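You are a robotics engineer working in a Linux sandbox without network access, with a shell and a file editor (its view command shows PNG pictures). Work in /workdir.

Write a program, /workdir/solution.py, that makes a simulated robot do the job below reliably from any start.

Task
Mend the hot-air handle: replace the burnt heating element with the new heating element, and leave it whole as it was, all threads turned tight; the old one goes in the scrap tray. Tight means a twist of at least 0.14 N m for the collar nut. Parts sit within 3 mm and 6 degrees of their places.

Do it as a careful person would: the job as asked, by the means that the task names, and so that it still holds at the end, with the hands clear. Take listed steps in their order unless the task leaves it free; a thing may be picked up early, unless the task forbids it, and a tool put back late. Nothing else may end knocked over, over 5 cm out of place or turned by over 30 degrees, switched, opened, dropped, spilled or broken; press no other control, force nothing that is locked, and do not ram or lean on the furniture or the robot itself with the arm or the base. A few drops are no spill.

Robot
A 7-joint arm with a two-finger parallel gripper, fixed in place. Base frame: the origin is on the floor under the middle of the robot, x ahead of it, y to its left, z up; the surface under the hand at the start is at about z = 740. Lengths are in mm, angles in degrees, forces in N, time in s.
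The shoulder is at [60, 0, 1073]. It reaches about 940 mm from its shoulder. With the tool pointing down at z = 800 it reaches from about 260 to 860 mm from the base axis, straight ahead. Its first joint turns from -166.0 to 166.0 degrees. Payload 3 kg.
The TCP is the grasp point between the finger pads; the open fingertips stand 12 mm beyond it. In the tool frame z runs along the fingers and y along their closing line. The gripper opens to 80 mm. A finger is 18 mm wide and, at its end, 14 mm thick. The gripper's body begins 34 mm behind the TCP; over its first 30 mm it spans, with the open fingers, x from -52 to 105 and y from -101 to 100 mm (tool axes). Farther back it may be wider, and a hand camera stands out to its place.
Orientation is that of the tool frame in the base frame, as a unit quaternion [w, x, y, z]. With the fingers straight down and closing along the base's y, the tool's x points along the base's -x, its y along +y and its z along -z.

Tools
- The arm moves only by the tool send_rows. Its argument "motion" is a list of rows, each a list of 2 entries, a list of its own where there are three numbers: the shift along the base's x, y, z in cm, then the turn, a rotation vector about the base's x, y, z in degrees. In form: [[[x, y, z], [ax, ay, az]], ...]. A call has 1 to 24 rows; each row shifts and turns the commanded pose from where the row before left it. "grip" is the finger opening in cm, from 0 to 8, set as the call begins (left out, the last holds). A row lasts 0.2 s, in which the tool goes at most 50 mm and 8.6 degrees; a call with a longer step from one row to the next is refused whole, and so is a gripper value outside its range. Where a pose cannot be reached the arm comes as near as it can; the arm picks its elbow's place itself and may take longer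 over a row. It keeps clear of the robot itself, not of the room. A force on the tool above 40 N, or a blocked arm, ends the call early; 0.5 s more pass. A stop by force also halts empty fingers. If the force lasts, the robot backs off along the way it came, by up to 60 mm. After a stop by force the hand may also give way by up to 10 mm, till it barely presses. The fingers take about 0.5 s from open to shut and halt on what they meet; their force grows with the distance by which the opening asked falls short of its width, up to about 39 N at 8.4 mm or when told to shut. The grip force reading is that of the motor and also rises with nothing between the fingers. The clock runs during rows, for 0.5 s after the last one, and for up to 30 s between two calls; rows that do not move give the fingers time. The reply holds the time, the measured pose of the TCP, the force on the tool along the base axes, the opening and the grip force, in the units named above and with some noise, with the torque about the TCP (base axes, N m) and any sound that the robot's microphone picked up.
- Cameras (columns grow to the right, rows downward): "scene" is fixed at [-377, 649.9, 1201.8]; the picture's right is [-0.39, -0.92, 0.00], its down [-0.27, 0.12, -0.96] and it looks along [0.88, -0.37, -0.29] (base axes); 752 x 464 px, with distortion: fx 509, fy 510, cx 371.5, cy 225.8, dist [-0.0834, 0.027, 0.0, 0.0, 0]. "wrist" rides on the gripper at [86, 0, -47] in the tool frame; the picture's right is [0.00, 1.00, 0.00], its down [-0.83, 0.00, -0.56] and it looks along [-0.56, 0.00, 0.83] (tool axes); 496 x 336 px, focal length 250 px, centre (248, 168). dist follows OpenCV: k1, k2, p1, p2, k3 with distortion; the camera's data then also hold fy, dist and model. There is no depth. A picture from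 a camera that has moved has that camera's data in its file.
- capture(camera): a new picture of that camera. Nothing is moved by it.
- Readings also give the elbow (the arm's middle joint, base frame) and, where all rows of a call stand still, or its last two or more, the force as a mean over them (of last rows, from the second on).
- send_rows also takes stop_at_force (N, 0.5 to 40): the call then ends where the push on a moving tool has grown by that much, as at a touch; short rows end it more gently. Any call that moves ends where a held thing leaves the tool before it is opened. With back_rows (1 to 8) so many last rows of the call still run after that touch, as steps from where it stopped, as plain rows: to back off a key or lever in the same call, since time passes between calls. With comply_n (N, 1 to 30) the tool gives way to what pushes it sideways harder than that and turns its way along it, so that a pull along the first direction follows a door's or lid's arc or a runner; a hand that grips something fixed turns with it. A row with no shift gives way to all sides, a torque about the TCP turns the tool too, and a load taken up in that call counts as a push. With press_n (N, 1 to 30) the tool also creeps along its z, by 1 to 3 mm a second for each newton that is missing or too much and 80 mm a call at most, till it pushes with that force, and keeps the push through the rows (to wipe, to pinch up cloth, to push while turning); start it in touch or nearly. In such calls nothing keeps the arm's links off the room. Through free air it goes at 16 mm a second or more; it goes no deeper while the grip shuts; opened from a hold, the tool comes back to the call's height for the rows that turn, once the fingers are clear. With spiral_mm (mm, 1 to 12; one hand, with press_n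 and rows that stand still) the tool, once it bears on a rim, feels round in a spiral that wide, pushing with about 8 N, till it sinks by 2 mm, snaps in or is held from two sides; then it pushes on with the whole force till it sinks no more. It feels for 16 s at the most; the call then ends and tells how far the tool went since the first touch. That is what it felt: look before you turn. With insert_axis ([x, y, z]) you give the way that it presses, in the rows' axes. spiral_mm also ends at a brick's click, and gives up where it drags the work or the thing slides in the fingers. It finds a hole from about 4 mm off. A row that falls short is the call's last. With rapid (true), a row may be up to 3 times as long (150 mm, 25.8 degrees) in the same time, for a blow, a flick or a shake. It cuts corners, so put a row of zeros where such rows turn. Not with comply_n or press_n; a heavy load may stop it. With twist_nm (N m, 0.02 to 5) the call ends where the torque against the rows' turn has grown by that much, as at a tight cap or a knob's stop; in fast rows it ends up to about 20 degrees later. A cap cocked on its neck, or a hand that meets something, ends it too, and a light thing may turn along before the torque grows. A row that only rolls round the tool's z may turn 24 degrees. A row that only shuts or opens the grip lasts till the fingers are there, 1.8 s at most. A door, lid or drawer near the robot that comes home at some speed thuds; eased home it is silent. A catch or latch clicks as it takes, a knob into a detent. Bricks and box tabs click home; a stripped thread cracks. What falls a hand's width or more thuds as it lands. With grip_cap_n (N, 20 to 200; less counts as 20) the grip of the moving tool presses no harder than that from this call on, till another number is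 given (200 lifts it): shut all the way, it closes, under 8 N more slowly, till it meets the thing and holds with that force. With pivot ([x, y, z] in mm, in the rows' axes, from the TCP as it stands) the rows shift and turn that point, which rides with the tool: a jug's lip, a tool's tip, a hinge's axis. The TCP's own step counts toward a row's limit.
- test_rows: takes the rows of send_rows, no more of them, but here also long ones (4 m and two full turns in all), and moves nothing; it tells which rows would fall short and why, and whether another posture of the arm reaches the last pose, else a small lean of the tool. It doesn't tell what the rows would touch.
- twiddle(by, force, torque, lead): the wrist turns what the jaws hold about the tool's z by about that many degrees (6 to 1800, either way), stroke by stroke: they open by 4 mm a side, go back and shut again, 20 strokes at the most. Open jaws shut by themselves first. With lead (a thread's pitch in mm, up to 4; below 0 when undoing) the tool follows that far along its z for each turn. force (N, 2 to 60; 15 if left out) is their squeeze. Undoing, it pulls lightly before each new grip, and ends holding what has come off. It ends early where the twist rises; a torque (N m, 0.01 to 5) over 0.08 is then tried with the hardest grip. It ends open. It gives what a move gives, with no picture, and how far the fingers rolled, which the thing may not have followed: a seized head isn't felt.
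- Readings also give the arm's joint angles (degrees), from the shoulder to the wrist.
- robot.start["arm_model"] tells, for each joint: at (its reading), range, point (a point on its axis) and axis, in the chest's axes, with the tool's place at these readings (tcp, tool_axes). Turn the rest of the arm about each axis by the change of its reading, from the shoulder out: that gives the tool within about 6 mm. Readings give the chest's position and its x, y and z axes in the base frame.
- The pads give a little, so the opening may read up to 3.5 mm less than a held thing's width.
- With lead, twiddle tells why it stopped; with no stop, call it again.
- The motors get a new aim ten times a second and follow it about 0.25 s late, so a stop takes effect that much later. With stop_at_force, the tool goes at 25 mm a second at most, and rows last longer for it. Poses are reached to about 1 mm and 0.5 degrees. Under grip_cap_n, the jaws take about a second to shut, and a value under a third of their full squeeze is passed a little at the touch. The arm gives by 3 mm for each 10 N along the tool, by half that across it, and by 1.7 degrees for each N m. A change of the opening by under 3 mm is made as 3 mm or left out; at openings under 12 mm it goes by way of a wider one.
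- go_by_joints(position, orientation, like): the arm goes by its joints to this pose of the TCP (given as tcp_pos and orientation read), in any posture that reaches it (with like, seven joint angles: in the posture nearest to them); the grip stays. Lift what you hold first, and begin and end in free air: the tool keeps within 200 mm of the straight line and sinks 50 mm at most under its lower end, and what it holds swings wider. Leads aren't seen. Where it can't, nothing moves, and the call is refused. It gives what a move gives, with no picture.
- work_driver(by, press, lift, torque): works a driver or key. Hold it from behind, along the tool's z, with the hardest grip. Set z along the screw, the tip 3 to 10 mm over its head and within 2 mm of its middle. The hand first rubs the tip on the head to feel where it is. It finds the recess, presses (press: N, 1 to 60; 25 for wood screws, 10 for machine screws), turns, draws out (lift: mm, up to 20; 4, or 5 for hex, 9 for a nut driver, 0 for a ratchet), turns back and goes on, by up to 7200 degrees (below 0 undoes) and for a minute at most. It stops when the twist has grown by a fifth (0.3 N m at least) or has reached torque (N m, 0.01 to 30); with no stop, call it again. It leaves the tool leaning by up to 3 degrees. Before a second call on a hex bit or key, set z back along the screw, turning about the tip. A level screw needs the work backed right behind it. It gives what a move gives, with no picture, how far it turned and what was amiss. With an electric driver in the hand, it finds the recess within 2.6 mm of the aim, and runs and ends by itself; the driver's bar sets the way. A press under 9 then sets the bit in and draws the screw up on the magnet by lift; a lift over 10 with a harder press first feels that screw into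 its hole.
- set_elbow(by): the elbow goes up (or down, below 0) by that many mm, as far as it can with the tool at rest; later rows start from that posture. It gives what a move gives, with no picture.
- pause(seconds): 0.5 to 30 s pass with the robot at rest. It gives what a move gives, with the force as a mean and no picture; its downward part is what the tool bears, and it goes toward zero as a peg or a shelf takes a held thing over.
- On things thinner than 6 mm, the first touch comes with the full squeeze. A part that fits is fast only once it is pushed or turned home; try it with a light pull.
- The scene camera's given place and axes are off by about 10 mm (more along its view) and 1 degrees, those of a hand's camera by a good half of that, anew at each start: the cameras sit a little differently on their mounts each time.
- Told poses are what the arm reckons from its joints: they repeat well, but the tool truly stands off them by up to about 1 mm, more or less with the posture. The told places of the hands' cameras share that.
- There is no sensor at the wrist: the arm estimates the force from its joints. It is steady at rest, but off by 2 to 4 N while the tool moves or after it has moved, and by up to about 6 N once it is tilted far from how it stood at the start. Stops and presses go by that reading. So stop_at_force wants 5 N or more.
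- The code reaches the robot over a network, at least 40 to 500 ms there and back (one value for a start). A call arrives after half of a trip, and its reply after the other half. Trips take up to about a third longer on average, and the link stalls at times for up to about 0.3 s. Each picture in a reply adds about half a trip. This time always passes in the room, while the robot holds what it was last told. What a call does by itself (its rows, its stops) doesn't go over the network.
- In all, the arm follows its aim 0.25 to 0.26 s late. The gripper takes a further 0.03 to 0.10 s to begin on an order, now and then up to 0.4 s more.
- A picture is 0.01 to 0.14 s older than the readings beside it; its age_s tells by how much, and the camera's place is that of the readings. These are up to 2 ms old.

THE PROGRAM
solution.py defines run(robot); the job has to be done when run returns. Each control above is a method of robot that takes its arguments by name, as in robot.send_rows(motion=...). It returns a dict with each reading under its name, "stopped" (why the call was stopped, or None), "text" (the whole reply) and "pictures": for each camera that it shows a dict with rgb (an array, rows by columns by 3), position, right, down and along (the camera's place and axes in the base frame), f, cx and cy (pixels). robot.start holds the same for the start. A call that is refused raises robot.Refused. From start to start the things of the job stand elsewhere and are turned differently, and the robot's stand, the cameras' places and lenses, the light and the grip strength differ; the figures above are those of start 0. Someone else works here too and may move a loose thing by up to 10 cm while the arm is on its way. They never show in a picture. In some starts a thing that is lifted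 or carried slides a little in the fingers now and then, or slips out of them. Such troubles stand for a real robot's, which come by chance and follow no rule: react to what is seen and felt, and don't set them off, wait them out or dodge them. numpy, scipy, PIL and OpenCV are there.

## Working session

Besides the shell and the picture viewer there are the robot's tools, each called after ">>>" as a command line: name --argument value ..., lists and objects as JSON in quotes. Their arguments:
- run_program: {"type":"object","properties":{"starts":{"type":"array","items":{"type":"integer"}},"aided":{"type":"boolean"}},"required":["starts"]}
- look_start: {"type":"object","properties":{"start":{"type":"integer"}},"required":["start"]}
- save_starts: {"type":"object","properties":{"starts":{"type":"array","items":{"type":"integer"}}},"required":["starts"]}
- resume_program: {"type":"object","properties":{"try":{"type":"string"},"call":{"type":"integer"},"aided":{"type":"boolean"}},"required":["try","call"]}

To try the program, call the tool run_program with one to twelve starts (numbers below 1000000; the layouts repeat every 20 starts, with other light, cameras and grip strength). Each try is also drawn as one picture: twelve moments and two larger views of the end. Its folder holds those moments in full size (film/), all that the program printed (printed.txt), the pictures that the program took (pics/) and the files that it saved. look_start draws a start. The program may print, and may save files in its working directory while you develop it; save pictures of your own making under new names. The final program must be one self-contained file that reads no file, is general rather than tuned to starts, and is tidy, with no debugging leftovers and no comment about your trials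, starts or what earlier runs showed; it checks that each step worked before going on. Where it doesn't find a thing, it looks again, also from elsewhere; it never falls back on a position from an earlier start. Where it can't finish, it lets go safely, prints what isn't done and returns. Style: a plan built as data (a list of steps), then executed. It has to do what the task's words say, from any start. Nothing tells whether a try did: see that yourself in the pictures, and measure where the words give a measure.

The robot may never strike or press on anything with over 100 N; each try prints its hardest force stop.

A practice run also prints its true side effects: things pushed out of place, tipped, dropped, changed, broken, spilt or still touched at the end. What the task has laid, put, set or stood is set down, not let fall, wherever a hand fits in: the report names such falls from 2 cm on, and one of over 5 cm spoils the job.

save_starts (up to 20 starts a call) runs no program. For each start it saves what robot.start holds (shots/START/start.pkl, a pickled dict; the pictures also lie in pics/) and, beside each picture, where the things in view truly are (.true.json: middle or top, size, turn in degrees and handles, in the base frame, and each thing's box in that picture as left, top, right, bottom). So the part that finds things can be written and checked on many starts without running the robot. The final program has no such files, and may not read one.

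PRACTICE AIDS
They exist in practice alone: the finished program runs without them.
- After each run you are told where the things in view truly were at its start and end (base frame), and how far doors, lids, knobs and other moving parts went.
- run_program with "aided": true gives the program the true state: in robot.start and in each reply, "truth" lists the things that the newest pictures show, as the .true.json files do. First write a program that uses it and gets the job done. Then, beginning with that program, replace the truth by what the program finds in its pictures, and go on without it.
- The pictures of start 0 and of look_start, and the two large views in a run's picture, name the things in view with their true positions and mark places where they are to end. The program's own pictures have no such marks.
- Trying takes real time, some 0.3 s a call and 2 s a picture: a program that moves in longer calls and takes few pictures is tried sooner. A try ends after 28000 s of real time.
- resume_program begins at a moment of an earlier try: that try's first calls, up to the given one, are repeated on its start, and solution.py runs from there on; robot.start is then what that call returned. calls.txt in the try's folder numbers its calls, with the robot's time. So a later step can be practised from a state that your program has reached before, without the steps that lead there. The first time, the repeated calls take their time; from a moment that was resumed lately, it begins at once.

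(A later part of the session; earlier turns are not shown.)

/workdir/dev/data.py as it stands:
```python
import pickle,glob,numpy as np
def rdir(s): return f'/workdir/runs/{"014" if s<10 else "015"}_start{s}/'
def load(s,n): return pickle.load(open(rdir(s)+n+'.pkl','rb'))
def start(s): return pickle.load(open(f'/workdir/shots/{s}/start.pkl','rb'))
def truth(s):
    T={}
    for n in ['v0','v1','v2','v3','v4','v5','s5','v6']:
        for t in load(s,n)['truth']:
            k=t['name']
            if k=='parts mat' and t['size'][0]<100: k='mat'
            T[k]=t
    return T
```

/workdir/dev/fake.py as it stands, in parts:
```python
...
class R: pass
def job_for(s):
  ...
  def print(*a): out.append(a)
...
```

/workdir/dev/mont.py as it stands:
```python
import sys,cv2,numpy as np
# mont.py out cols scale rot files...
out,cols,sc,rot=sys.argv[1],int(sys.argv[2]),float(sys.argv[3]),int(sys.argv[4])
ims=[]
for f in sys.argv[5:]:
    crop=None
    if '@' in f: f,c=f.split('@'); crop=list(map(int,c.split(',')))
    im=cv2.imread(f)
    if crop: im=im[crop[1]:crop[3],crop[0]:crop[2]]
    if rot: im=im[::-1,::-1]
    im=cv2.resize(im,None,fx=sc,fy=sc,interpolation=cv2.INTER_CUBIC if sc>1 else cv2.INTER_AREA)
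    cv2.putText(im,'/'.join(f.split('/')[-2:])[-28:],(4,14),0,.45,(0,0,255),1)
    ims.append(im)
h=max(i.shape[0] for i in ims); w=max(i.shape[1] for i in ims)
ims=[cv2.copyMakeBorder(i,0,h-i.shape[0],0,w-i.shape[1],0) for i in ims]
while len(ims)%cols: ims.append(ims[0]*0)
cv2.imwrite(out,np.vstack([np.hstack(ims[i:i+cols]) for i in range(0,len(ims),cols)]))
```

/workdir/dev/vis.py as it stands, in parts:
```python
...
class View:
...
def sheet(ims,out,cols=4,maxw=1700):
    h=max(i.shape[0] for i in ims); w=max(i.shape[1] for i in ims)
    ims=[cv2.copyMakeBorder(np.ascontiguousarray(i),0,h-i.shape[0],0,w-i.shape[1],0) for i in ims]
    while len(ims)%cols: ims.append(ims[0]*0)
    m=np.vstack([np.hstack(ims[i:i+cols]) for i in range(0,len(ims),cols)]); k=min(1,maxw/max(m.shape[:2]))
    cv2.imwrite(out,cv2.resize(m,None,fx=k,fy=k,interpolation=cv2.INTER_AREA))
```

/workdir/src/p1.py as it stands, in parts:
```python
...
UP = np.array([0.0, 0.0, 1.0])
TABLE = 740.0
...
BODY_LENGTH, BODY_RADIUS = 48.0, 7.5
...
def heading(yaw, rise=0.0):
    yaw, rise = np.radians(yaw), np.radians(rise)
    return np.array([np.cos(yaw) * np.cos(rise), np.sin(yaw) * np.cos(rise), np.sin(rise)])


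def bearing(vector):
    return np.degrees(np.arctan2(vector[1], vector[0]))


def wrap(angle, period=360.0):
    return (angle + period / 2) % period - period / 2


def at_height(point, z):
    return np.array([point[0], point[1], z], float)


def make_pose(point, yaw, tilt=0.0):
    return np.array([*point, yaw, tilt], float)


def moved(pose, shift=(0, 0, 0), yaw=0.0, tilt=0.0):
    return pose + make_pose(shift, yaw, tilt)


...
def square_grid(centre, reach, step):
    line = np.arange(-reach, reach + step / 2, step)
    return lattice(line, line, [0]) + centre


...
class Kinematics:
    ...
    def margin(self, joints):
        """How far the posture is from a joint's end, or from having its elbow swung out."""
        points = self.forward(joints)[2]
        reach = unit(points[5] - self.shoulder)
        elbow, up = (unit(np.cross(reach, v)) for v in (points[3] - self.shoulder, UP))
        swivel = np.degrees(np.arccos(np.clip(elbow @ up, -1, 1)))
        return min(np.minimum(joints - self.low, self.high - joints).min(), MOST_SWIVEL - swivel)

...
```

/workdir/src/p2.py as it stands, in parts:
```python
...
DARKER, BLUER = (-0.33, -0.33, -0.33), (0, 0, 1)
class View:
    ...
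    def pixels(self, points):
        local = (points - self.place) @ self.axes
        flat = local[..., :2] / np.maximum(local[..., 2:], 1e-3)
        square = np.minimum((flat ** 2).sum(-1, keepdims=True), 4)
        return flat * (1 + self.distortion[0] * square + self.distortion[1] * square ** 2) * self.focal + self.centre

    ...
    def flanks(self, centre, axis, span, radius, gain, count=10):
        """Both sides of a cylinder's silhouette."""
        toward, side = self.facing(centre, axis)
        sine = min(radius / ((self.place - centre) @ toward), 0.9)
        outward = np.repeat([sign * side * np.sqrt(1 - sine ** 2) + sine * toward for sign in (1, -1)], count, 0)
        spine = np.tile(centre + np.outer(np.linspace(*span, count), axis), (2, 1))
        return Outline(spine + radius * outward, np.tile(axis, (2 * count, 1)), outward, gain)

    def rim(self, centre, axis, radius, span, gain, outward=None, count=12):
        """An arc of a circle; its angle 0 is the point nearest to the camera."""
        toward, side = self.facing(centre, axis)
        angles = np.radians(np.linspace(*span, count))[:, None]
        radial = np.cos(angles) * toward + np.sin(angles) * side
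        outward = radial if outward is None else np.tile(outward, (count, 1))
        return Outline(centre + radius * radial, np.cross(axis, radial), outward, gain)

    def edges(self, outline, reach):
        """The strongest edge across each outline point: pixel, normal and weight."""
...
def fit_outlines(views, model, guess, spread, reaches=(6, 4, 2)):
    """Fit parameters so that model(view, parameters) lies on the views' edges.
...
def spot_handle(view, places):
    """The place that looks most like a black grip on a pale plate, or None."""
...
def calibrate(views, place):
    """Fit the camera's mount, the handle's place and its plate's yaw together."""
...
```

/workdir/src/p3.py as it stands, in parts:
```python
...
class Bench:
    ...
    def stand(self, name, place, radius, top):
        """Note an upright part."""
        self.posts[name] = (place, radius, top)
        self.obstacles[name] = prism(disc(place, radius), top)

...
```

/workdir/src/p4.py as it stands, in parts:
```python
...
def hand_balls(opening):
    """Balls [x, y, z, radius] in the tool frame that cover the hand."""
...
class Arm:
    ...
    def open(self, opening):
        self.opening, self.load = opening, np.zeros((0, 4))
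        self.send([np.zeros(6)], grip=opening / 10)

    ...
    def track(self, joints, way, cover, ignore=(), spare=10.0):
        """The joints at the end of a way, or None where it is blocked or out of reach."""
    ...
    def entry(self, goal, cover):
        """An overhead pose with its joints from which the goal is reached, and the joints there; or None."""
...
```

```bash
cd /workdir; awk 'NR>12' runs/019_start0/log.txt | grep -v "trim<\|slide<go<unscrew\|open<unscrew" | cut -c1-215 | awk 'NR<12 || NR>55'; ls runs/019_start0/pics/*.png | wc -l
```

```text
13 t21.6 slide<go<travel<reach_nut<unscrew_nut {} p[330.1, 414.6, 1070.3] F[-0.5, -1.2, -0.9] Tz-0.12 w80.1 q[ 42  -9  14 129   2  59  67]  
14 t25.9 change_posture<travel<reach_nut<unscrew_nut {} p[364.7, 376.5, 1070.1] F[-1.6, -0.3, 0.7] Tz-0.17 w80.1 q[ 48 -10   2 130   0  60 -77]  
15 t28.6 slide<go<travel<reach_nut<unscrew_nut {} p[365.0, 377.5, 914.8] F[2.5, -0.3, 2.7] Tz0.22 w80.1 q[  43   12   -9  135   71   68 -145]  
16 t29.7 open<reach_nut<unscrew_nut {'grip': 5.5} p[364.9, 377.5, 914.9] F[2.3, -0.4, 2.8] Tz0.21 w55.1 q[  43   12   -9  135   71   68 -145]  
17 t33.9 slide<reach_nut<unscrew_nut {'stop_at_force': 12} p[327.0, 425.0, 859.4] F[3.5, -0.1, 1.1] Tz0.14 w55.1 q[  49   20   -7  133   81   63 -151]  
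22 t41.0 close<grip<unscrew_nut {'grip': 0, 'grip_cap_n': 30} p[326.9, 424.9, 859.5] F[2.0, 0.5, 3.1] Tz-0.04 w37.1 q[  55   12   -1  145  146   40 -165]  
23 t44.9 slide<unscrew_nut {} p[328.2, 425.5, 860.1] F[4.2, 1.0, 0.9] Tz-0.38 w37.1 q[  48   36   -5  104   40   91 -155]  
24 t46.0 slide<unscrew_nut {} p[328.2, 425.5, 860.1] F[6.6, 2.2, -7.7] Tz-0.4 w37.1 q[  48   36   -5  104   40   91 -155]  
## pull 0.0 [6.6, 2.2, -7.7]
25 t47.0 slide<unscrew_nut {} p[328.2, 425.5, 860.1] F[5.1, 0.1, 0.9] Tz-0.42 w37.1 q[  48   36   -5  104   40   91 -155]  
31 t57.2 close<grip<unscrew_nut {'grip': 0, 'grip_cap_n': 30} p[327.1, 425.8, 859.8] F[1.1, -0.2, 3.4] Tz-0.05 w37.1 q[  50   12    2  145  146   40 -166]  
108 t199.0 close<grip<unscrew_nut {'grip': 0, 'grip_cap_n': 30} p[326.7, 425.0, 863.7] F[-0.8, 1.0, 3.5] Tz-0.06 w37.1 q[  42   12   11  145  146   39 -168]  
109 t202.8 slide<unscrew_nut {} p[327.8, 425.1, 864.3] F[2.9, -0.5, 2.7] Tz-0.15 w37.1 q[  38   35    4  105   35   88 -151]  
110 t203.9 slide<unscrew_nut {} p[327.5, 425.3, 867.7] F[1.8, -2.8, 2.1] Tz-0.21 w37.1 q[  38   35    4  106   36   88 -151]  
## pull 3.4 [1.8, -2.8, 2.1]
111 t205.0 slide<unscrew_nut {} p[327.7, 425.5, 864.5] F[1.0, -3.1, 1.9] Tz-0.27 w37.1 q[  38   35    4  106   35   88 -151]  
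112 t206.1 open<leave_nut<unscrew_nut {'grip': 5.5} p[327.6, 425.5, 864.5] F[0.5, -3.3, 2.0] Tz-0.26 w55.1 q[  38   35    4  106   35   88 -151]  
113 t208.1 slide<go<leave_nut<unscrew_nut {} p[387.6, 422.3, 919.2] F[2.0, -1.8, 2.2] Tz-0.17 w55.1 q[  36   36    2   95   33   98 -148]  
114 t209.7 slide<go<travel<come_down<take_off {} p[387.5, 422.7, 1009.6] F[1.3, -2.3, 2.0] Tz-0.09 w55.1 q[  34   29    4   92   34  106 -144]  
115 t214.7 slide<go<travel<come_down<take_off {} p[326.9, 424.9, 1009.1] F[-0.2, -1.2, 0.8] Tz0.02 w55.1 q[ 36  -3  21 132   1  51  11]  
116 t216.0 slide<go<travel<come_down<take_off {} p[327.2, 425.1, 943.8] F[-0.3, -0.6, 1.2] Tz-0.04 w55.1 q[ 35   3  22 135  -1  41  14]  
117 t217.0 open<come_down<take_off {'grip': 4.2} p[327.2, 425.1, 943.9] F[-0.3, -0.5, 1.3] Tz-0.04 w41.8 q[ 35   3  22 135  -1  41  14]  
118 t219.5 slide<come_down<take_off {'stop_at_force': 10} p[327.3, 425.4, 904.6] F[-0.3, -0.5, 0.1] Tz-0.1 w41.8 q[ 36   8  21 136  -5  35  16]  
122 t224.6 close<grip<take_off {'grip': 0, 'grip_cap_n': 20} p[327.5, 425.2, 904.3] F[-0.4, -0.1, 1.6] Tz-0.11 w21.9 q[ 36   8  21 136  -5  35  16]  
123 PIC look<take_off [('steel barrel', [327.0, 425.0, 896.0], -45.0, 0), ('new heating ', [224.0, 421.0, 747.0], 5.0, 90), ('collar nut', [327.0, 425.0, 860.0], -29.0, 0)]
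124 t226.9 slide<take_off {'stop_at_force': 30} p[327.1, 424.9, 915.8] F[-0.1, -0.5, 2.3] Tz-0.14 w21.9 q[ 35   6  21 136  -4  37  15]  
125 t229.1 slide<go<rise<take_off {} p[327.5, 424.9, 986.0] F[-0.9, -1.7, 1.8] Tz-0.04 w21.9 q[ 35  -1  22 133   0  47  12]  
126 PIC look<take_off [('mica sleeve', [327.0, 426.0, 885.0], -45.0, 0), ('steel barrel', [327.0, 425.0, 977.0], -45.0, 0), ('new heating ', [224.0, 421.0, 747.0], 5.0, 90), ('collar nut', [327.0, 425.0, 937.0], -29
127 t231.3 slide<go<travel<park {} p[327.4, 269.1, 916.2] F[-0.1, -1.0, 1.4] Tz-0.07 w21.9 q[ 31 -12  15 159   6  33  -4]  
128 t232.7 slide<go<travel<park {} p[327.6, 269.8, 825.7] F[-1.2, -0.6, 2.0] Tz-0.06 w21.9 q[ 29   5  15 159  -4  15   3]  
129 PIC look<park [('steel barrel', [327.0, 270.0, 817.0], -45.0, 0), ('new heating ', [224.0, 421.0, 747.0], 5.0, 90), ('collar nut', [327.0, 270.0, 777.0], -29.0, 0)]
130 t235.4 slide<touch_down<park {'stop_at_force': 8} p[327.3, 269.4, 789.5] F[-1.0, -1.4, 0.1] Tz0.0 w21.9 q[ 32  13   9 158 -13   9   9]  
131 t237.7 slide<touch_down<park {'stop_at_force': 5} p[327.5, 269.6, 786.2] F[-1.2, -1.1, 0.3] Tz-0.02 w21.9 q[ 32  13   9 157 -13   8  10] stopped in row 8: the force on the tool changed by as much as was asked; t
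## touch [0.1 0.1 0.2] [-1.2, -1.1, 0.3]
132 t238.7 open<park {'grip': 4.2} p[327.5, 269.6, 786.2] F[-1.1, -0.9, 0.1] Tz-0.02 w42.0 q[ 32  13   8 157 -13   8  10]  
133 PIC look<park [('steel barrel', [327.0, 269.0, 778.0], -45.0, 0), ('new heating ', [224.0, 421.0, 747.0], 5.0, 90), ('collar nut', [327.0, 269.0, 749.0], -29.0, 0)]
134 t240.7 slide<go<rise<park {} p[327.0, 269.5, 836.4] F[-0.2, -0.2, 1.0] Tz-0.18 w42.0 q[ 28   2  16 159  -2  17   2]  
135 PIC look<park [('steel barrel', [327.0, 269.0, 778.0], -45.0, 0), ('new heating ', [224.0, 421.0, 747.0], 5.0, 90), ('collar nut', [327.0, 269.0, 749.0], -29.0, 0)]
136 t242.4 slide<go<travel<come_down<take_off {} p[326.9, 270.1, 926.4] F[-0.1, -0.3, -0.3] Tz-0.12 w42.0 q[ 29 -14  16 158   7  35  -5]  
137 t244.3 slide<go<travel<come_down<take_off {} p[327.0, 424.8, 935.0] F[0.4, -1.2, 1.0] Tz-0.17 w42.0 q[ 32   4  25 136  -2  40  14]  
138 t245.6 open<come_down<take_off {'grip': 3.8} p[326.8, 425.2, 934.9] F[0.2, -1.3, 1.1] Tz-0.16 w38.1 q[ 32   4  25 136  -2  40  14]  
139 t248.1 slide<come_down<take_off {'stop_at_force': 10} p[327.4, 424.9, 895.0] F[0.5, -0.8, 1.5] Tz-0.25 w38.1 q[ 33   9  24 136  -6  34  17]  
141 t251.0 close<grip<take_off {'grip': 0, 'grip_cap_n': 20} p[326.9, 425.1, 895.0] F[0.1, -0.9, 1.7] Tz-0.28 w18.0 q[ 33   9  24 137  -6  34  17]  
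142 PIC look<take_off [('mica sleeve', [327.0, 425.0, 885.0], -45.0, 0), ('steel barrel', [327.0, 269.0, 778.0], -45.0, 0), ('new heating ', [224.0, 421.0, 747.0], 5.0, 90), ('collar nut', [327.0, 269.0, 749.0], -29
143 t253.5 slide<take_off {'stop_at_force': 30} p[326.8, 425.4, 906.8] F[-1.2, -1.2, 0.8] Tz-0.25 w18.0 q[ 33   8  24 136  -5  36  17]  
144 t255.8 slide<go<rise<take_off {} p[326.8, 424.7, 972.4] F[-0.2, -0.7, 0.0] Tz-0.09 w18.2 q[ 32   0  25 134   0  45  12]  
145 PIC look<take_off [('mica sleeve', [327.0, 425.0, 962.0], -45.0, 0), ('steel barrel', [327.0, 269.0, 778.0], -45.0, 0), ('new heating ', [224.0, 421.0, 747.0], 5.0, 90), ('collar nut', [327.0, 269.0, 749.0], -29
146 t259.5 slide<go<travel<park {} p[43.9, 466.9, 817.2] F[-0.2, -0.2, 0.1] Tz-0.01 w18.2 q[ 52  20  34 142 -28  23 -22]  
147 PIC look<park [('mica sleeve', [43.0, 467.0, 807.0], 45.0, 0), ('steel barrel', [327.0, 269.0, 778.0], -45.0, 0), ('new heating ', [224.0, 421.0, 747.0], 5.0, 90), ('collar nut', [327.0, 269.0, 749.0], -29.0, 0)
148 t262.2 slide<touch_down<park {'stop_at_force': 8} p[44.4, 467.0, 781.0] F[-1.3, -0.5, 0.0] Tz0.07 w18.2 q[ 57  26  28 140 -36  20 -17]  
149 t264.9 slide<touch_down<park {'stop_at_force': 5} p[44.3, 467.0, 777.2] F[-0.4, -0.1, -0.7] Tz0.03 w18.2 q[ 58  26  27 139 -36  20 -16] stopped in row 10: the force on the tool changed by as much as was asked; t
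## touch [ 0.  -0.2  0.2] [-0.4, -0.1, -0.7]
150 t265.9 open<park {'grip': 3.8} p[44.3, 467.1, 777.1] F[-0.6, 0.2, -0.9] Tz0.03 w38.2 q[ 58  26  27 139 -36  20 -16]  
151 PIC look<park [('mica sleeve', [43.0, 467.0, 767.0], 45.0, 0), ('steel barrel', [327.0, 269.0, 778.0], -45.0, 0), ('new heating ', [224.0, 421.0, 747.0], 5.0, 90), ('collar nut', [327.0, 269.0, 749.0], -29.0, 0)
152 t267.9 slide<go<rise<park {} p[43.9, 467.6, 826.8] F[-0.7, 0.1, 1.1] Tz-0.14 w38.2 q[ 51  18  36 142 -26  25 -24]  
153 PIC look<park [('mica sleeve', [43.0, 467.0, 767.0], 45.0, 0), ('steel barrel', [327.0, 269.0, 778.0], -45.0, 0), ('new heating ', [224.0, 421.0, 747.0], 5.0, 90), ('collar nut', [327.0, 269.0, 749.0], -29.0, 0)
154 t269.6 slide<go<travel<come_down<take_off {} p[44.0, 466.6, 916.8] F[-0.6, -1.4, 1.7] Tz-0.12 w38.2 q[ 41   1  50 143  -1  35 -42]  
155 t273.1 slide<go<travel<come_down<take_off {} p[327.3, 424.9, 935.3] F[0.3, -0.5, 0.0] Tz-0.01 w38.2 q[ 24   4  32 135  -4  40  15]  
156 t274.0 open<come_down<take_off {'grip': 3.5} p[327.2, 425.0, 935.3] F[0.5, -0.3, -0.2] Tz-0.02 w35.2 q[ 24   4  32 135  -4  40  15]  
157 t276.4 slide<come_down<take_off {'stop_at_force': 10} p[327.2, 425.4, 894.5] F[-1.2, 0.4, 1.3] Tz-0.04 w35.2 q[ 25  10  31 136  -9  34  20]  
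161 t281.3 close<grip<take_off {'grip': 0, 'grip_cap_n': 20} p[327.0, 425.0, 894.3] F[-1.1, 1.3, 1.1] Tz-0.01 w15.1 q[ 25  10  31 136  -9  35  19]  pop
162 PIC look<take_off [('steel barrel', [327.0, 269.0, 778.0], -45.0, 0), ('new heating ', [224.0, 421.0, 747.0], 5.0, 90), ('collar nut', [327.0, 269.0, 749.0], -29.0, 0), ('burnt heatin', [327.0, 425.0, 882.0], -4
163 t283.6 slide<take_off {'stop_at_force': 30} p[326.8, 425.2, 906.7] F[-1.4, 0.0, 0.1] Tz-0.04 w15.1 q[ 25   8  31 136  -8  36  18]  
164 t284.9 slide<go<rise<take_off {} p[327.0, 425.1, 926.8] F[-1.4, -0.4, 0.6] Tz-0.11 w15.1 q[ 25   5  32 136  -5  39  16]  
165 PIC look<take_off [('steel barrel', [327.0, 269.0, 778.0], -45.0, 0), ('new heating ', [224.0, 421.0, 747.0], 5.0, 90), ('collar nut', [327.0, 269.0, 749.0], -29.0, 0), ('burnt heatin', [327.0, 426.0, 914.0], -4
166 t287.2 slide<go<travel<scrap_old_element {} p[453.3, 406.8, 912.2] F[-0.2, -2.6, 0.9] Tz-0.26 w15.1 q[ 27  42  23  82 -10  98  10]  
167 t288.7 slide<go<travel<scrap_old_element {} p[453.3, 407.0, 821.4] F[-0.2, -3.7, 0.6] Tz-0.14 w15.1 q[ 28  49  21  83 -12  90  10]  
168 PIC look<scrap_old_element [('steel barrel', [327.0, 269.0, 778.0], -45.0, 0), ('new heating ', [224.0, 421.0, 747.0], 5.0, 90), ('collar nut', [327.0, 269.0, 749.0], -29.0, 0), ('burnt heatin', [447.0, 402.0, 8
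169 t291.6 slide<touch_down<scrap_old_element {'stop_at_force': 8} p[453.5, 406.9, 780.8] F[-0.3, -3.3, 1.0] Tz-0.09 w15.1 q[ 29  54  20  82 -13  87  10]  
170 t294.6 slide<touch_down<scrap_old_element {'stop_at_force': 5} p[453.8, 407.0, 775.3] F[-0.2, -2.5, 1.1] Tz0.0 w15.1 q[ 29  54  20  81 -13  87  10] stopped in row 12: the force on the tool changed by as much as 
## touch [-0.  -0.2 -1.6] [-0.2, -2.5, 1.1] [453.8 407.2 776.9  43.3 -40. ]
171 t295.6 open<scrap_old_element {'grip': 2.5} p[453.9, 407.0, 775.3] F[0.0, -2.5, 1.1] Tz-0.01 w25.2 q[ 29  54  20  81 -13  87  10]  
172 t297.3 slide<go<rise<scrap_old_element {} p[453.6, 407.2, 835.3] F[1.0, -2.1, -0.3] Tz-0.06 w25.2 q[ 28  48  21  83 -12  91  10]  
173 PIC look<scrap_old_element [('steel barrel', [327.0, 269.0, 778.0], -45.0, 0), ('new heating ', [224.0, 421.0, 747.0], 5.0, 90), ('collar nut', [327.0, 269.0, 749.0], -29.0, 0), ('burnt heatin', [450.0, 403.0, 7
174 t300.2 slide<go<travel<survey_view<survey<peek {} p[268.2, 332.0, 1069.7] F[-1.1, -1.6, 0.8] Tz-0.16 w25.2 q[ 28 -31  27 146  15  62 -12]  
175 PIC look<survey_view<survey<peek [('mica sleeve', [43.0, 467.0, 767.0], 45.0, 0), ('steel barrel', [327.0, 269.0, 778.0], -45.0, 0), ('new heating ', [224.0, 421.0, 747.0], 5.0, 90), ('collar nut', [327.0, 269.0
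176 t302.9 slide<go<travel<survey_view<survey<peek {} p[203.9, 455.8, 1050.4] F[-1.4, -0.1, 1.0] Tz-0.13 w25.2 q[ 16 -17  53 133  16  58  56]  
177 PIC look<survey_view<survey<peek [('steel barrel', [327.0, 269.0, 778.0], -45.0, 0), ('new heating ', [224.0, 421.0, 747.0], 5.0, 90), ('collar nut', [327.0, 269.0, 749.0], -29.0, 0), ('burnt heatin', [450.0, 40
178 t307.3 slide<go<travel<survey_view<survey<peek {} p[407.6, 327.0, 1050.0] F[-0.7, -0.9, 1.5] Tz-0.08 w25.2 q[ 21 -11  20 133   5  57 -73]  
179 PIC look<survey_view<survey<peek [('mica sleeve', [43.0, 467.0, 767.0], 45.0, 0), ('steel barrel', [327.0, 269.0, 778.0], -45.0, 0), ('new heating ', [224.0, 421.0, 747.0], 5.0, 90), ('collar nut', [327.0, 269.0
180 t309.4 slide<go<travel<survey_view<survey<peek {} p[326.7, 425.7, 974.9] F[-0.8, -1.1, 0.4] Tz-0.08 w25.2 q[ 28   0  29 134   0  46 -69]  
181 PIC look<survey_view<survey<peek [('mica sleeve', [43.0, 467.0, 767.0], 45.0, 0), ('steel barrel', [327.0, 269.0, 778.0], -45.0, 0), ('new heating ', [224.0, 421.0, 747.0], 5.0, 90), ('collar nut', [327.0, 269.0
182 t312.5 slide<go<travel<survey_view<survey<peek {} p[326.9, 425.0, 975.1] F[-0.2, -0.8, 0.5] Tz-0.03 w25.2 q[ 28   0  29 134   0  45   0]  
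183 PIC look<survey_view<survey<peek [('steel barrel', [327.0, 269.0, 778.0], -45.0, 0), ('new heating ', [224.0, 421.0, 747.0], 5.0, 90), ('collar nut', [327.0, 269.0, 749.0], -29.0, 0), ('burnt heatin', [450.0, 40
184 t315.6 slide<go<travel<survey_view<survey<peek {} p[327.1, 425.1, 975.0] F[0.8, -0.9, 0.9] Tz-0.13 w25.2 q[ 28   0  29 134   0  45  70]  
185 PIC look<survey_view<survey<peek [('steel barrel', [327.0, 269.0, 778.0], -45.0, 0), ('new heating ', [224.0, 421.0, 747.0], 5.0, 90), ('collar nut', [327.0, 269.0, 749.0], -29.0, 0), ('burnt heatin', [450.0, 40
186 t319.0 slide<go<travel<look_at<measure_element<peek {} p[224.2, 421.3, 807.5] F[-1.0, -0.1, 1.5] Tz-0.08 w25.2 q[ 45  18  14 142 -95   9 107]  
187 PIC look<look_at<measure_element<peek [('steel barrel', [327.0, 269.0, 778.0], -45.0, 0), ('new heating ', [224.0, 421.0, 747.0], 5.0, 90), ('collar nut', [327.0, 269.0, 749.0], -29.0, 0), ('burnt heatin', [450.
188 t322.7 slide<go<travel<look_at<measure_element<peek {} p[221.2, 422.8, 837.7] F[-0.2, -0.2, 0.5] Tz-0.01 w25.2 q[ 36  12  30 146 -16  23 110]  
189 PIC look<look_at<measure_element<peek [('steel barrel', [327.0, 269.0, 778.0], -45.0, 0), ('new heating ', [224.0, 421.0, 747.0], 5.0, 90), ('collar nut', [327.0, 269.0, 749.0], -29.0, 0)]
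## element [224.4 417.8 746.9] 95.18286775751287 0.011684615119362033 0.875 2
## grip [223.  432.8 755.4 110.2 -15. ] 29.959923324498188 15.0 15.0 lay [100.  539.5 756.  174.1 -15. ]
190 t325.9 slide<go<travel<come_down<relay_element<peek {} p[221.0, 422.8, 1070.4] F[-0.6, 0.3, 0.3] Tz-0.11 w25.2 q[ 34 -19  32 136  12  60  89]  
191 t331.0 change_posture<travel<come_down<relay_element<peek {} p[222.8, 432.9, 1069.9] F[-0.1, -1.1, 0.5] Tz-0.02 w25.2 q[ 66 -14   2 134   0  59 -91]  
192 t333.5 slide<go<travel<come_down<relay_element<peek {} p[223.0, 432.8, 795.2] F[-0.8, -1.3, 0.8] Tz0.01 w25.2 q[ 68  21   2 134 -17  36 -24]  
193 t334.5 open<come_down<relay_element<peek {'grip': np.float64(2.995992332449819)} p[223.0, 432.8, 795.3] F[-0.7, -1.3, 0.6] Tz0.0 w30.3 q[ 68  21   2 134 -17  36 -23]  
194 t337.0 slide<come_down<relay_element<peek {'stop_at_force': 10} p[223.0, 432.8, 755.9] F[-0.7, -1.0, 1.8] Tz-0.08 w30.3 q[ 68  27   1 133 -19  32 -21]  
198 t341.7 close<grip<relay_element<peek {'grip': 0, 'grip_cap_n': 20} p[223.2, 432.5, 755.1] F[-0.3, -0.3, 1.8] Tz-0.22 w14.3 q[ 68  27   1 133 -19  31 -22]  
199 PIC look<relay_element<peek [('steel barrel', [327.0, 269.0, 778.0], -45.0, 0), ('new heating ', [227.0, 420.0, 747.0], 20.0, 90), ('collar nut', [327.0, 269.0, 749.0], -29.0, 0)]
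200 t343.8 slide<go<rise<relay_element<peek {} p[222.7, 432.7, 795.5] F[-0.5, 0.3, 0.9] Tz-0.13 w14.3 q[ 67  21   3 134 -18  36 -23]  
201 t346.7 slide<go<travel<relay_element<peek {} p[99.3, 539.6, 795.9] F[-1.2, -0.1, 0.6] Tz-0.07 w14.3 q[ 76  28  10 124 -38  34 -54]  
202 PIC look<relay_element<peek [('mica sleeve', [43.0, 467.0, 767.0], 45.0, 0), ('steel barrel', [327.0, 269.0, 778.0], -45.0, 0), ('new heating ', [112.0, 538.0, 789.0], 84.0, 90), ('collar nut', [327.0, 269.0, 74
203 t349.4 slide<touch_down<relay_element<peek {'stop_at_force': 8} p[99.7, 539.5, 758.3] F[-1.0, 0.4, 1.4] Tz-0.21 w14.3 q[ 77  33   8 122 -41  30 -51]  
204 t351.8 slide<touch_down<relay_element<peek {'stop_at_force': 5} p[99.5, 539.5, 754.9] F[-1.0, 0.2, 1.4] Tz-0.16 w14.3 q[ 77  34   8 122 -42  30 -51] stopped in row 9: the force on the tool changed by as much as 
## touch [-0.5 -0.  -1.1] [-1.0, 0.2, 1.4]
205 t352.8 open<relay_element<peek {'grip': 2.4} p[99.5, 539.6, 754.9] F[-1.0, 0.5, 1.1] Tz-0.17 w24.3 q[ 77  34   8 122 -42  30 -51]  
206 t354.3 slide<go<rise<relay_element<peek {} p[99.8, 539.5, 800.0] F[-0.8, 0.7, 1.4] Tz-0.24 w24.3 q[ 75  28  11 125 -38  34 -54]  
207 t359.0 slide<go<travel<look_at<measure_element<peek {} p[128.6, 551.1, 803.7] F[-0.7, -0.2, 0.5] Tz0.03 w24.3 q[ 83  27   0 125   0  26  37]  
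208 PIC look<look_at<measure_element<peek [('steel barrel', [327.0, 269.0, 778.0], -45.0, 0), ('new heating ', [112.0, 538.0, 747.0], 84.0, 90), ('collar nut', [327.0, 269.0, 749.0], -29.0, 0)]
209 t362.4 slide<go<travel<look_at<measure_element<peek {} p[105.7, 553.9, 804.0] F[-0.7, 0.3, 1.8] Tz-0.06 w24.3 q[ 70  28  13 125 -14  27 -24]  
210 PIC look<look_at<measure_element<peek [('mica sleeve', [43.0, 467.0, 767.0], 45.0, 0), ('steel barrel', [327.0, 269.0, 778.0], -45.0, 0), ('new heating ', [112.0, 538.0, 747.0], 84.0, 90), ('collar nut', [327.0,
## element [116.3 537.5 747.1] 175.87899926859342 0.05341340244094275 0.8522727272727273 2
34
```

View /workdir/runs/019_start0/film.png

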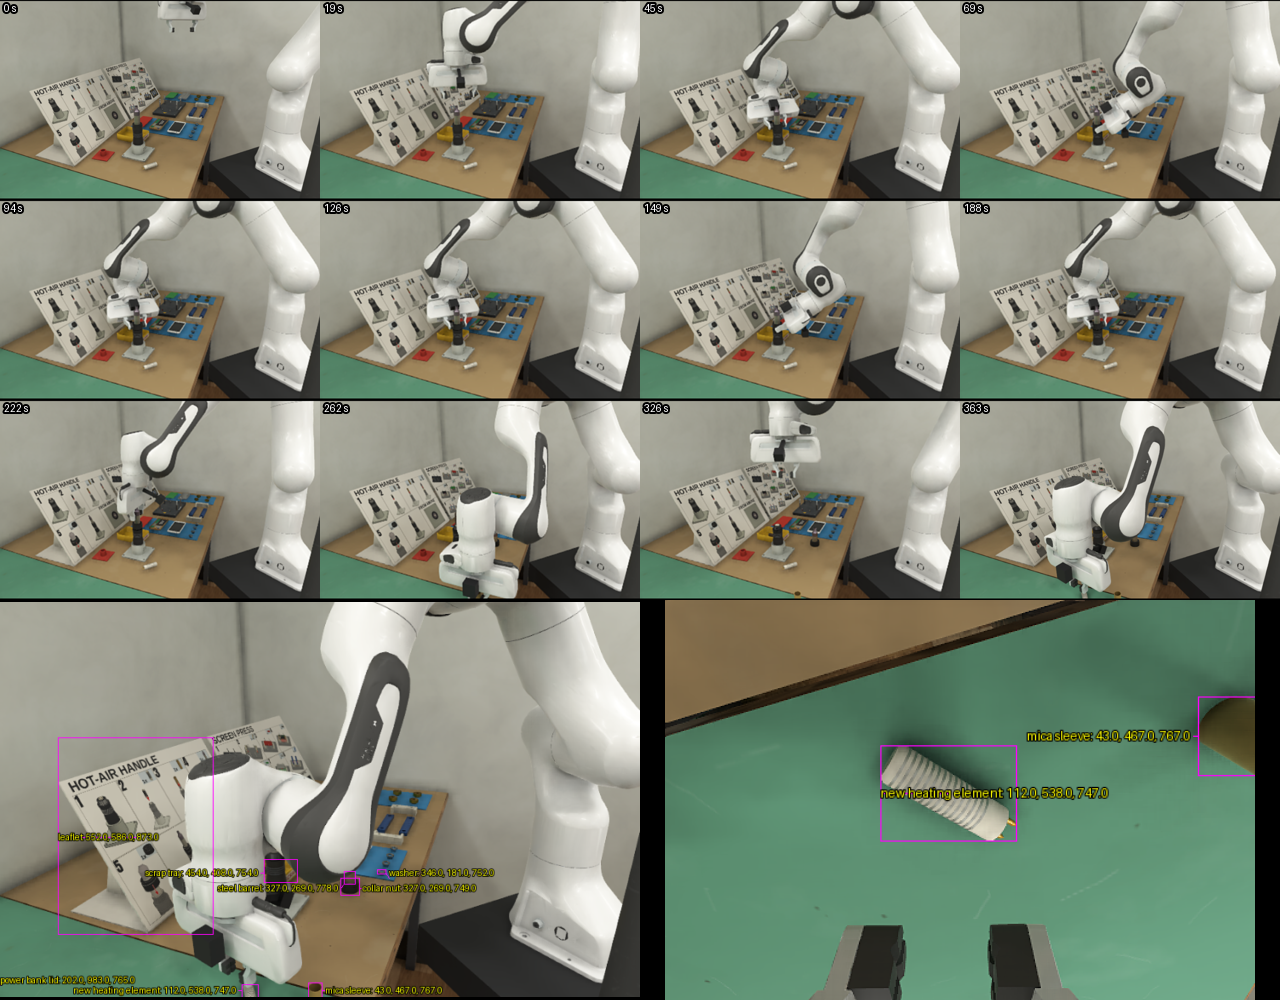

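```bash
cd /workdir/dev; grep "^173" ../runs/019_start0/log.txt | cut -c200-400; cat > g2.py <<'E'
from fake import *
from vis import sheet
c=pickle.load(open('../runs/019_start0/calls.pkl','rb'))
ims=[]
for n in (187,189,208,210,199,202):
    im=c[n][2]['pictures']['wrist']['rgb'][:,:,::-1]
    y0=90 if n not in (199,202) else 176
    ims.append(cv2.resize(im[y0:y0+160,148:348],None,fx=3,fy=3,interpolation=cv2.INTER_CUBIC))
sheet(ims,'m0.png',3,1800)
E
python g2.py
```

```text
[450.0, 403.0, 752.0], -47.0, 90)]
```

View /workdir/dev/m0.png

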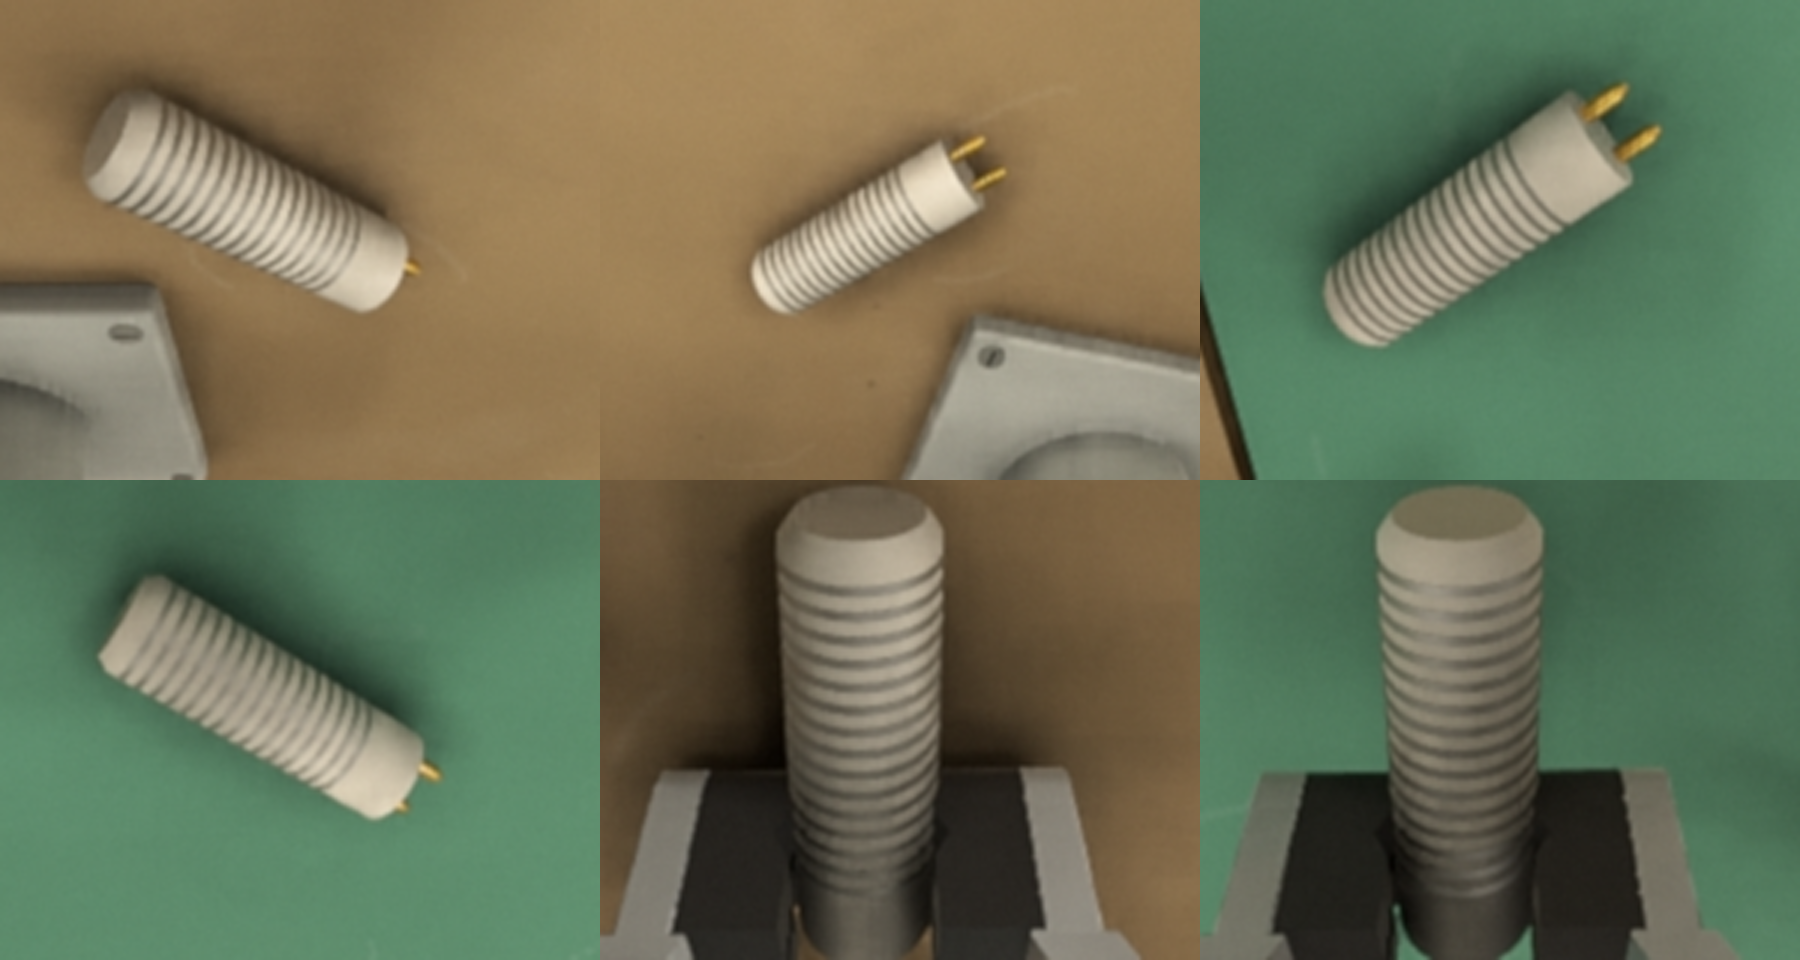

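```bash
cd /workdir/dev; cat > ut.py <<'E'
from fake import *
from vis import sheet
np.set_printoptions(precision=2,suppress=True,linewidth=200)
def calls(d): return pickle.load(open(f'/workdir/runs/{d}/calls.pkl','rb'))
def pics(c): return [n for n,x in enumerate(c) if x[0]=='capture']
def calib(c):
    P=pics(c)[:6]; V=[View(c[n][2]['pictures']['wrist']) for n in P]
    pl=spot_handle(V[0],square_grid(at_height(c[P[3]-1][2]['tcp_pos'],TABLE),60,3)); return calibrate(V,pl)
def vw(c,n,m): return View(c[n][2]['pictures']['wrist'],m)
def draw(v,outl,reach=2,k=5,pad=8):
    im=cv2.resize(v.rgb.astype(np.uint8)[:,:,::-1],None,fx=k,fy=k,interpolation=cv2.INTER_CUBIC); al=[]
    for o in outl:
        px,n,w=v.edges(o,reach)
        for p,q,ww in zip(v.pixels(o.points),px,w):
            if np.abs(p).max()<2000: cv2.circle(im,tuple(np.int32((p+.5)*k)),2,(0,0,255),-1); al.append(p*k)
            if ww>0: cv2.circle(im,tuple(np.int32((q+.5)*k)),1,(255,0,0),-1)
    lo=np.maximum(np.min(al,0)-pad*k,0).astype(int); hi=(np.max(al,0)+pad*k).astype(int); return im[lo[1]:hi[1],lo[0]:hi[0]]
E
cat > g3.py <<'E'
from ut import *
c=calls('019_start0'); m,H,yaw,sh=calib(c); print(m,H,yaw,sh)
GOLDEN=(0.7,0,-0.7)
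def eo(view,centre,axis,gain=BLUER):
    out=[view.flanks(centre,axis,(-20,22),BODY_RADIUS,gain,14)]
    for end,r in ((axis,7.4),(-axis,5.8)):
        face=centre+end*24
        span=(120,240) if (view.place-face)@end>0 else (-60,60)
        out.append(view.rim(face,axis,r,span,gain,end,8))
    return out
def po(view,centre,axis,across):
    return [view.flanks(centre+24*axis+s*4*across,axis,(2.5,5.5),1.05,GOLDEN,5) for s in (1,-1)]
ims=[]
for n,g in ((187,(224.4,417.8,95)),(189,(224.4,417.8,95)),(208,(116,538,175)),(210,(116,538,175))):
    v=vw(c,n,m); M=lambda v,x: eo(v,at_height(x,747.5),heading(x[2]))
    x,s=fit_outlines([v],M,g,np.array([3,3,3.]),(6,3,2)); print(n,x,s)
    M2=lambda v,x: M(v,x)+po(v,at_height(x,747.5),heading(x[2]),heading(x[2]+90,x[3]))
    if n in (189,208):
        x,s=fit_outlines([v],M2,[*x,0],np.array([1,1,2,10.]),(2,1.5,1.5)); print(n,x,s); ims.append(draw(v,M2(v,x)))
    else: ims.append(draw(v,M(v,x)))
sheet(ims,'m0.png',2)
E
python g3.py
```

```text
[ 3.5  -2.06 14.96  0.04  0.59  0.11] [327.18 425.1  740.  ] 45.07010016621023 0.8058510638297872
187 [223.81 417.12  94.47] 0.8636363636363636
189 [224.14 417.47  94.58] 0.8863636363636364
189 [224.14 417.44  94.87   0.37] 0.9375
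208 [116.3  537.22 174.38] 0.9318181818181818
208 [116.3  537.27 174.15   1.26] 0.96875
210 [115.71 537.44 174.14] 0.7954545454545454
```

View /workdir/dev/m0.png

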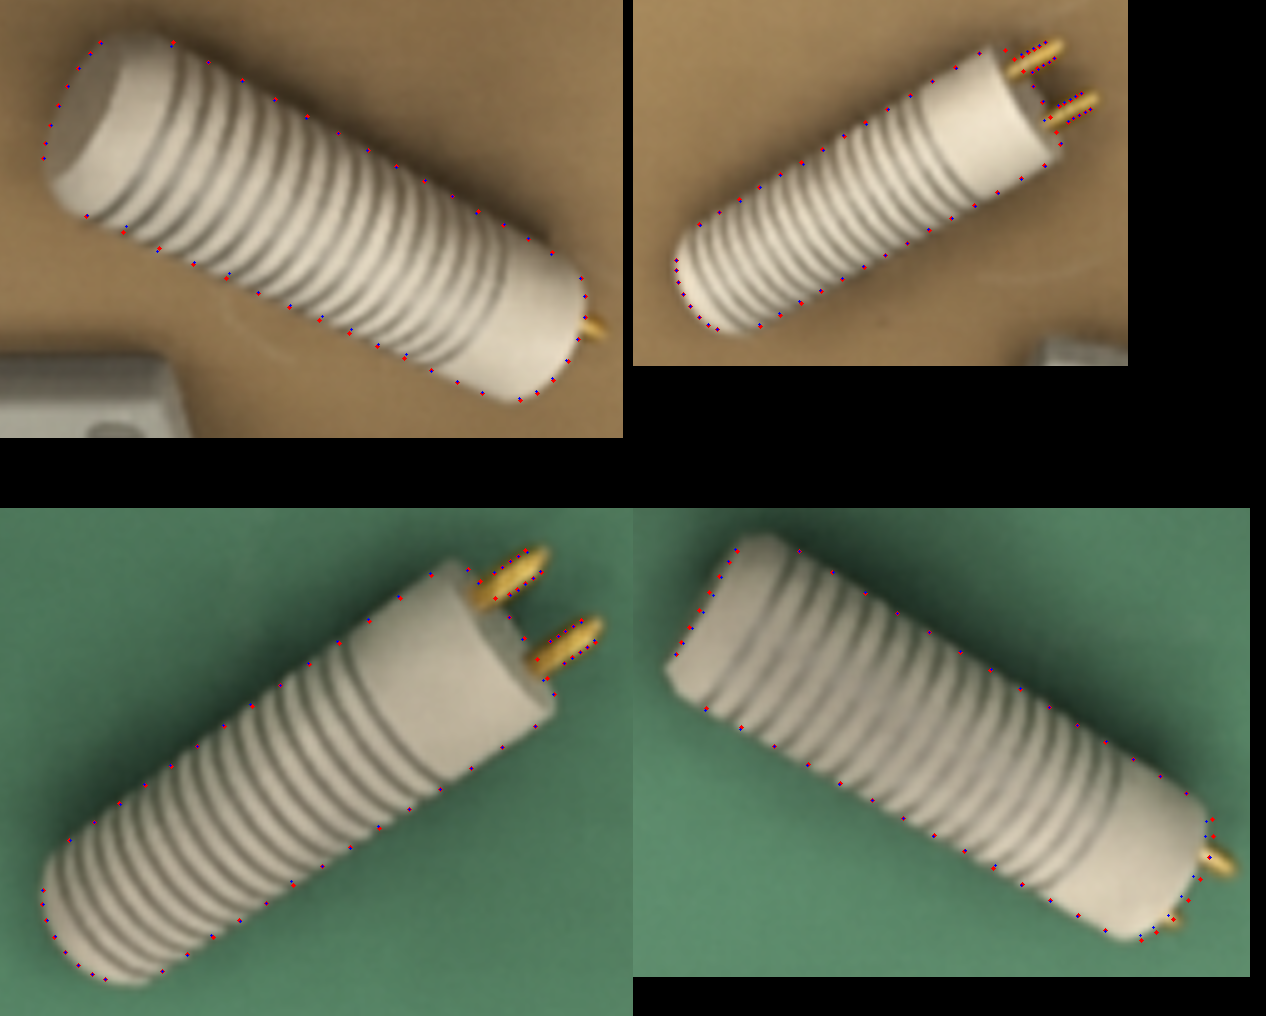

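```bash
cd /workdir/dev; cat > g4.py <<'E'
from fake import *
for s in range(20):
    j=job_for(s); b=j.bench; b.stand('stack',b.handle,10,861); o=[]
    for tw in range(0,360,30):
        r=''
        for tilt in (40,45,50):
            yaw=b.yaw+tw; p=make_pose(at_height(b.handle,891)-8.5*heading(yaw),yaw,tilt)
            cover=hand_balls(30); e=j.arm.entry(moved(p,UP*40),cover)
            q=e and j.arm.track(e[2],[moved(p,UP*40),p],cover,('stack',),0)
            r+='%x'%min(15,int(j.arm.kinematics.margin(q)/3)) if q is not None else '.'
        o.append(r)
    print('%2d'%s,round(np.linalg.norm(b.handle-j.base)),'%4d'%wrap(b.yaw-bearing(b.handle-j.base)),*o)
E
python g4.py; ls ../runs/008_start0 ../runs/007_start0
```

```text
 0 502  -12 ... b97 aaa ddd ddd ddd ccc 666 ... ... ... ...
 1 533  -23 ... 52. bbb ddd ddd ddd ddd 888 .22 ... ... ...
 2 600  -25 ... 3.. ccc ddd ddd ddd dc9 885 ... ... ... ...
 3 534  -23 ... 52. bbb ddd ddd ddd ddd 888 .22 ... ... ...
 4 691  -22 723 64. 987 baa bba 6.. ... ... ... ... ... 52.
 5 580  -21 ... 942 ddd ddd ddd ddd ddc 777 ... ... ... ...
 6 477   -8 ... 988 999 ccc ddd ddd bbb 566 ... ... ... ...
 7 660  -19 5.3 535 aa9 bbb cbb b96 ... ... ... ... ... 3..
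 8 455  -22 ... 3.. 777 999 ddc ddc ddd 888 333 ... ... ...
 9 627  -19 .3. 4.4 bbb ccc ccc ccc a5. 6.. ... ... ... ...
10 556  -28 ... ... ddc ddd ddd ddd ddd 999 333 ... ... ...
11 600  -25 ... 3.. ccc ddd ddd ddd dc9 885 ... ... ... ...
12 563  -16 ... b75 ddd ddd ddd ddd ddd 666 ... ... ... ...
13 674  -18 6.3 63. a99 bba bbb 84. ... ... ... ... ... 4..
14 627  -19 .4. 4.4 bbb ccc ccc ccc 95. 6.. ... ... ... ...
15 496  -12 ... a97 a99 ccd ddd ddd ccc 666 ... ... ... ...
16 501  -19 ... 853 aa9 ccc ddd ddd ddd 777 ... ... ... ...
17 675  -18 6.3 63. a99 bba bbb 84. ... ... ... ... ... 4..
18 612  -15 52. a96 ccc ccc dcc ddc c83 55. ... ... ... ...
19 611  -15 52. a96 ccc ccc dcc ddc c83 55. ... ... ... ...
../runs/007_start0:
b0.pkl
b0.png
b1.pkl
b1.png
b2.pkl
b2.png
b3.pkl
b3.png
b4.pkl
b4.png
b5.pkl
b5.png
b6.pkl
b6.png
b7.pkl
b7.png
b8.pkl
b8.png
calls.txt
film
film.png
pics
printed.txt
solution.py

../runs/008_start0:
calls.txt
e0.pkl
e0.png
e1.pkl
e1.png
e2.pkl
e2.png
e3.pkl
e3.png
e4.pkl
e4.png
film
film.png
pics
printed.txt
s0.pkl
s0.png
s1.pkl
s1.png
s2.pkl
s2.png
s3.pkl
s3.png
sock45_0.pkl
sock45_0.png
sock45_20.pkl
sock45_20.png
sock85_20.pkl
sock85_20.png
solution.py
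```

```bash
cd /workdir/dev; python mont.py m0.png 3 4 1 ../runs/008_start0/sock45_0.png@178,90,318,240 ../runs/008_start0/sock45_20.png@178,90,318,240 ../runs/008_start0/sock85_20.png@178,90,318,240; cat > g5.py <<'E'
from ut import *
c=calls('019_start0'); sheet([c[n][2]['pictures']['wrist']['rgb'][::-1,::-1,::-1] for n in (123,126,133,135,142,145,151,153,165,168,173,183)],'m1.png',4,1900)
E
python g5.py
```

```text
(no output)
```

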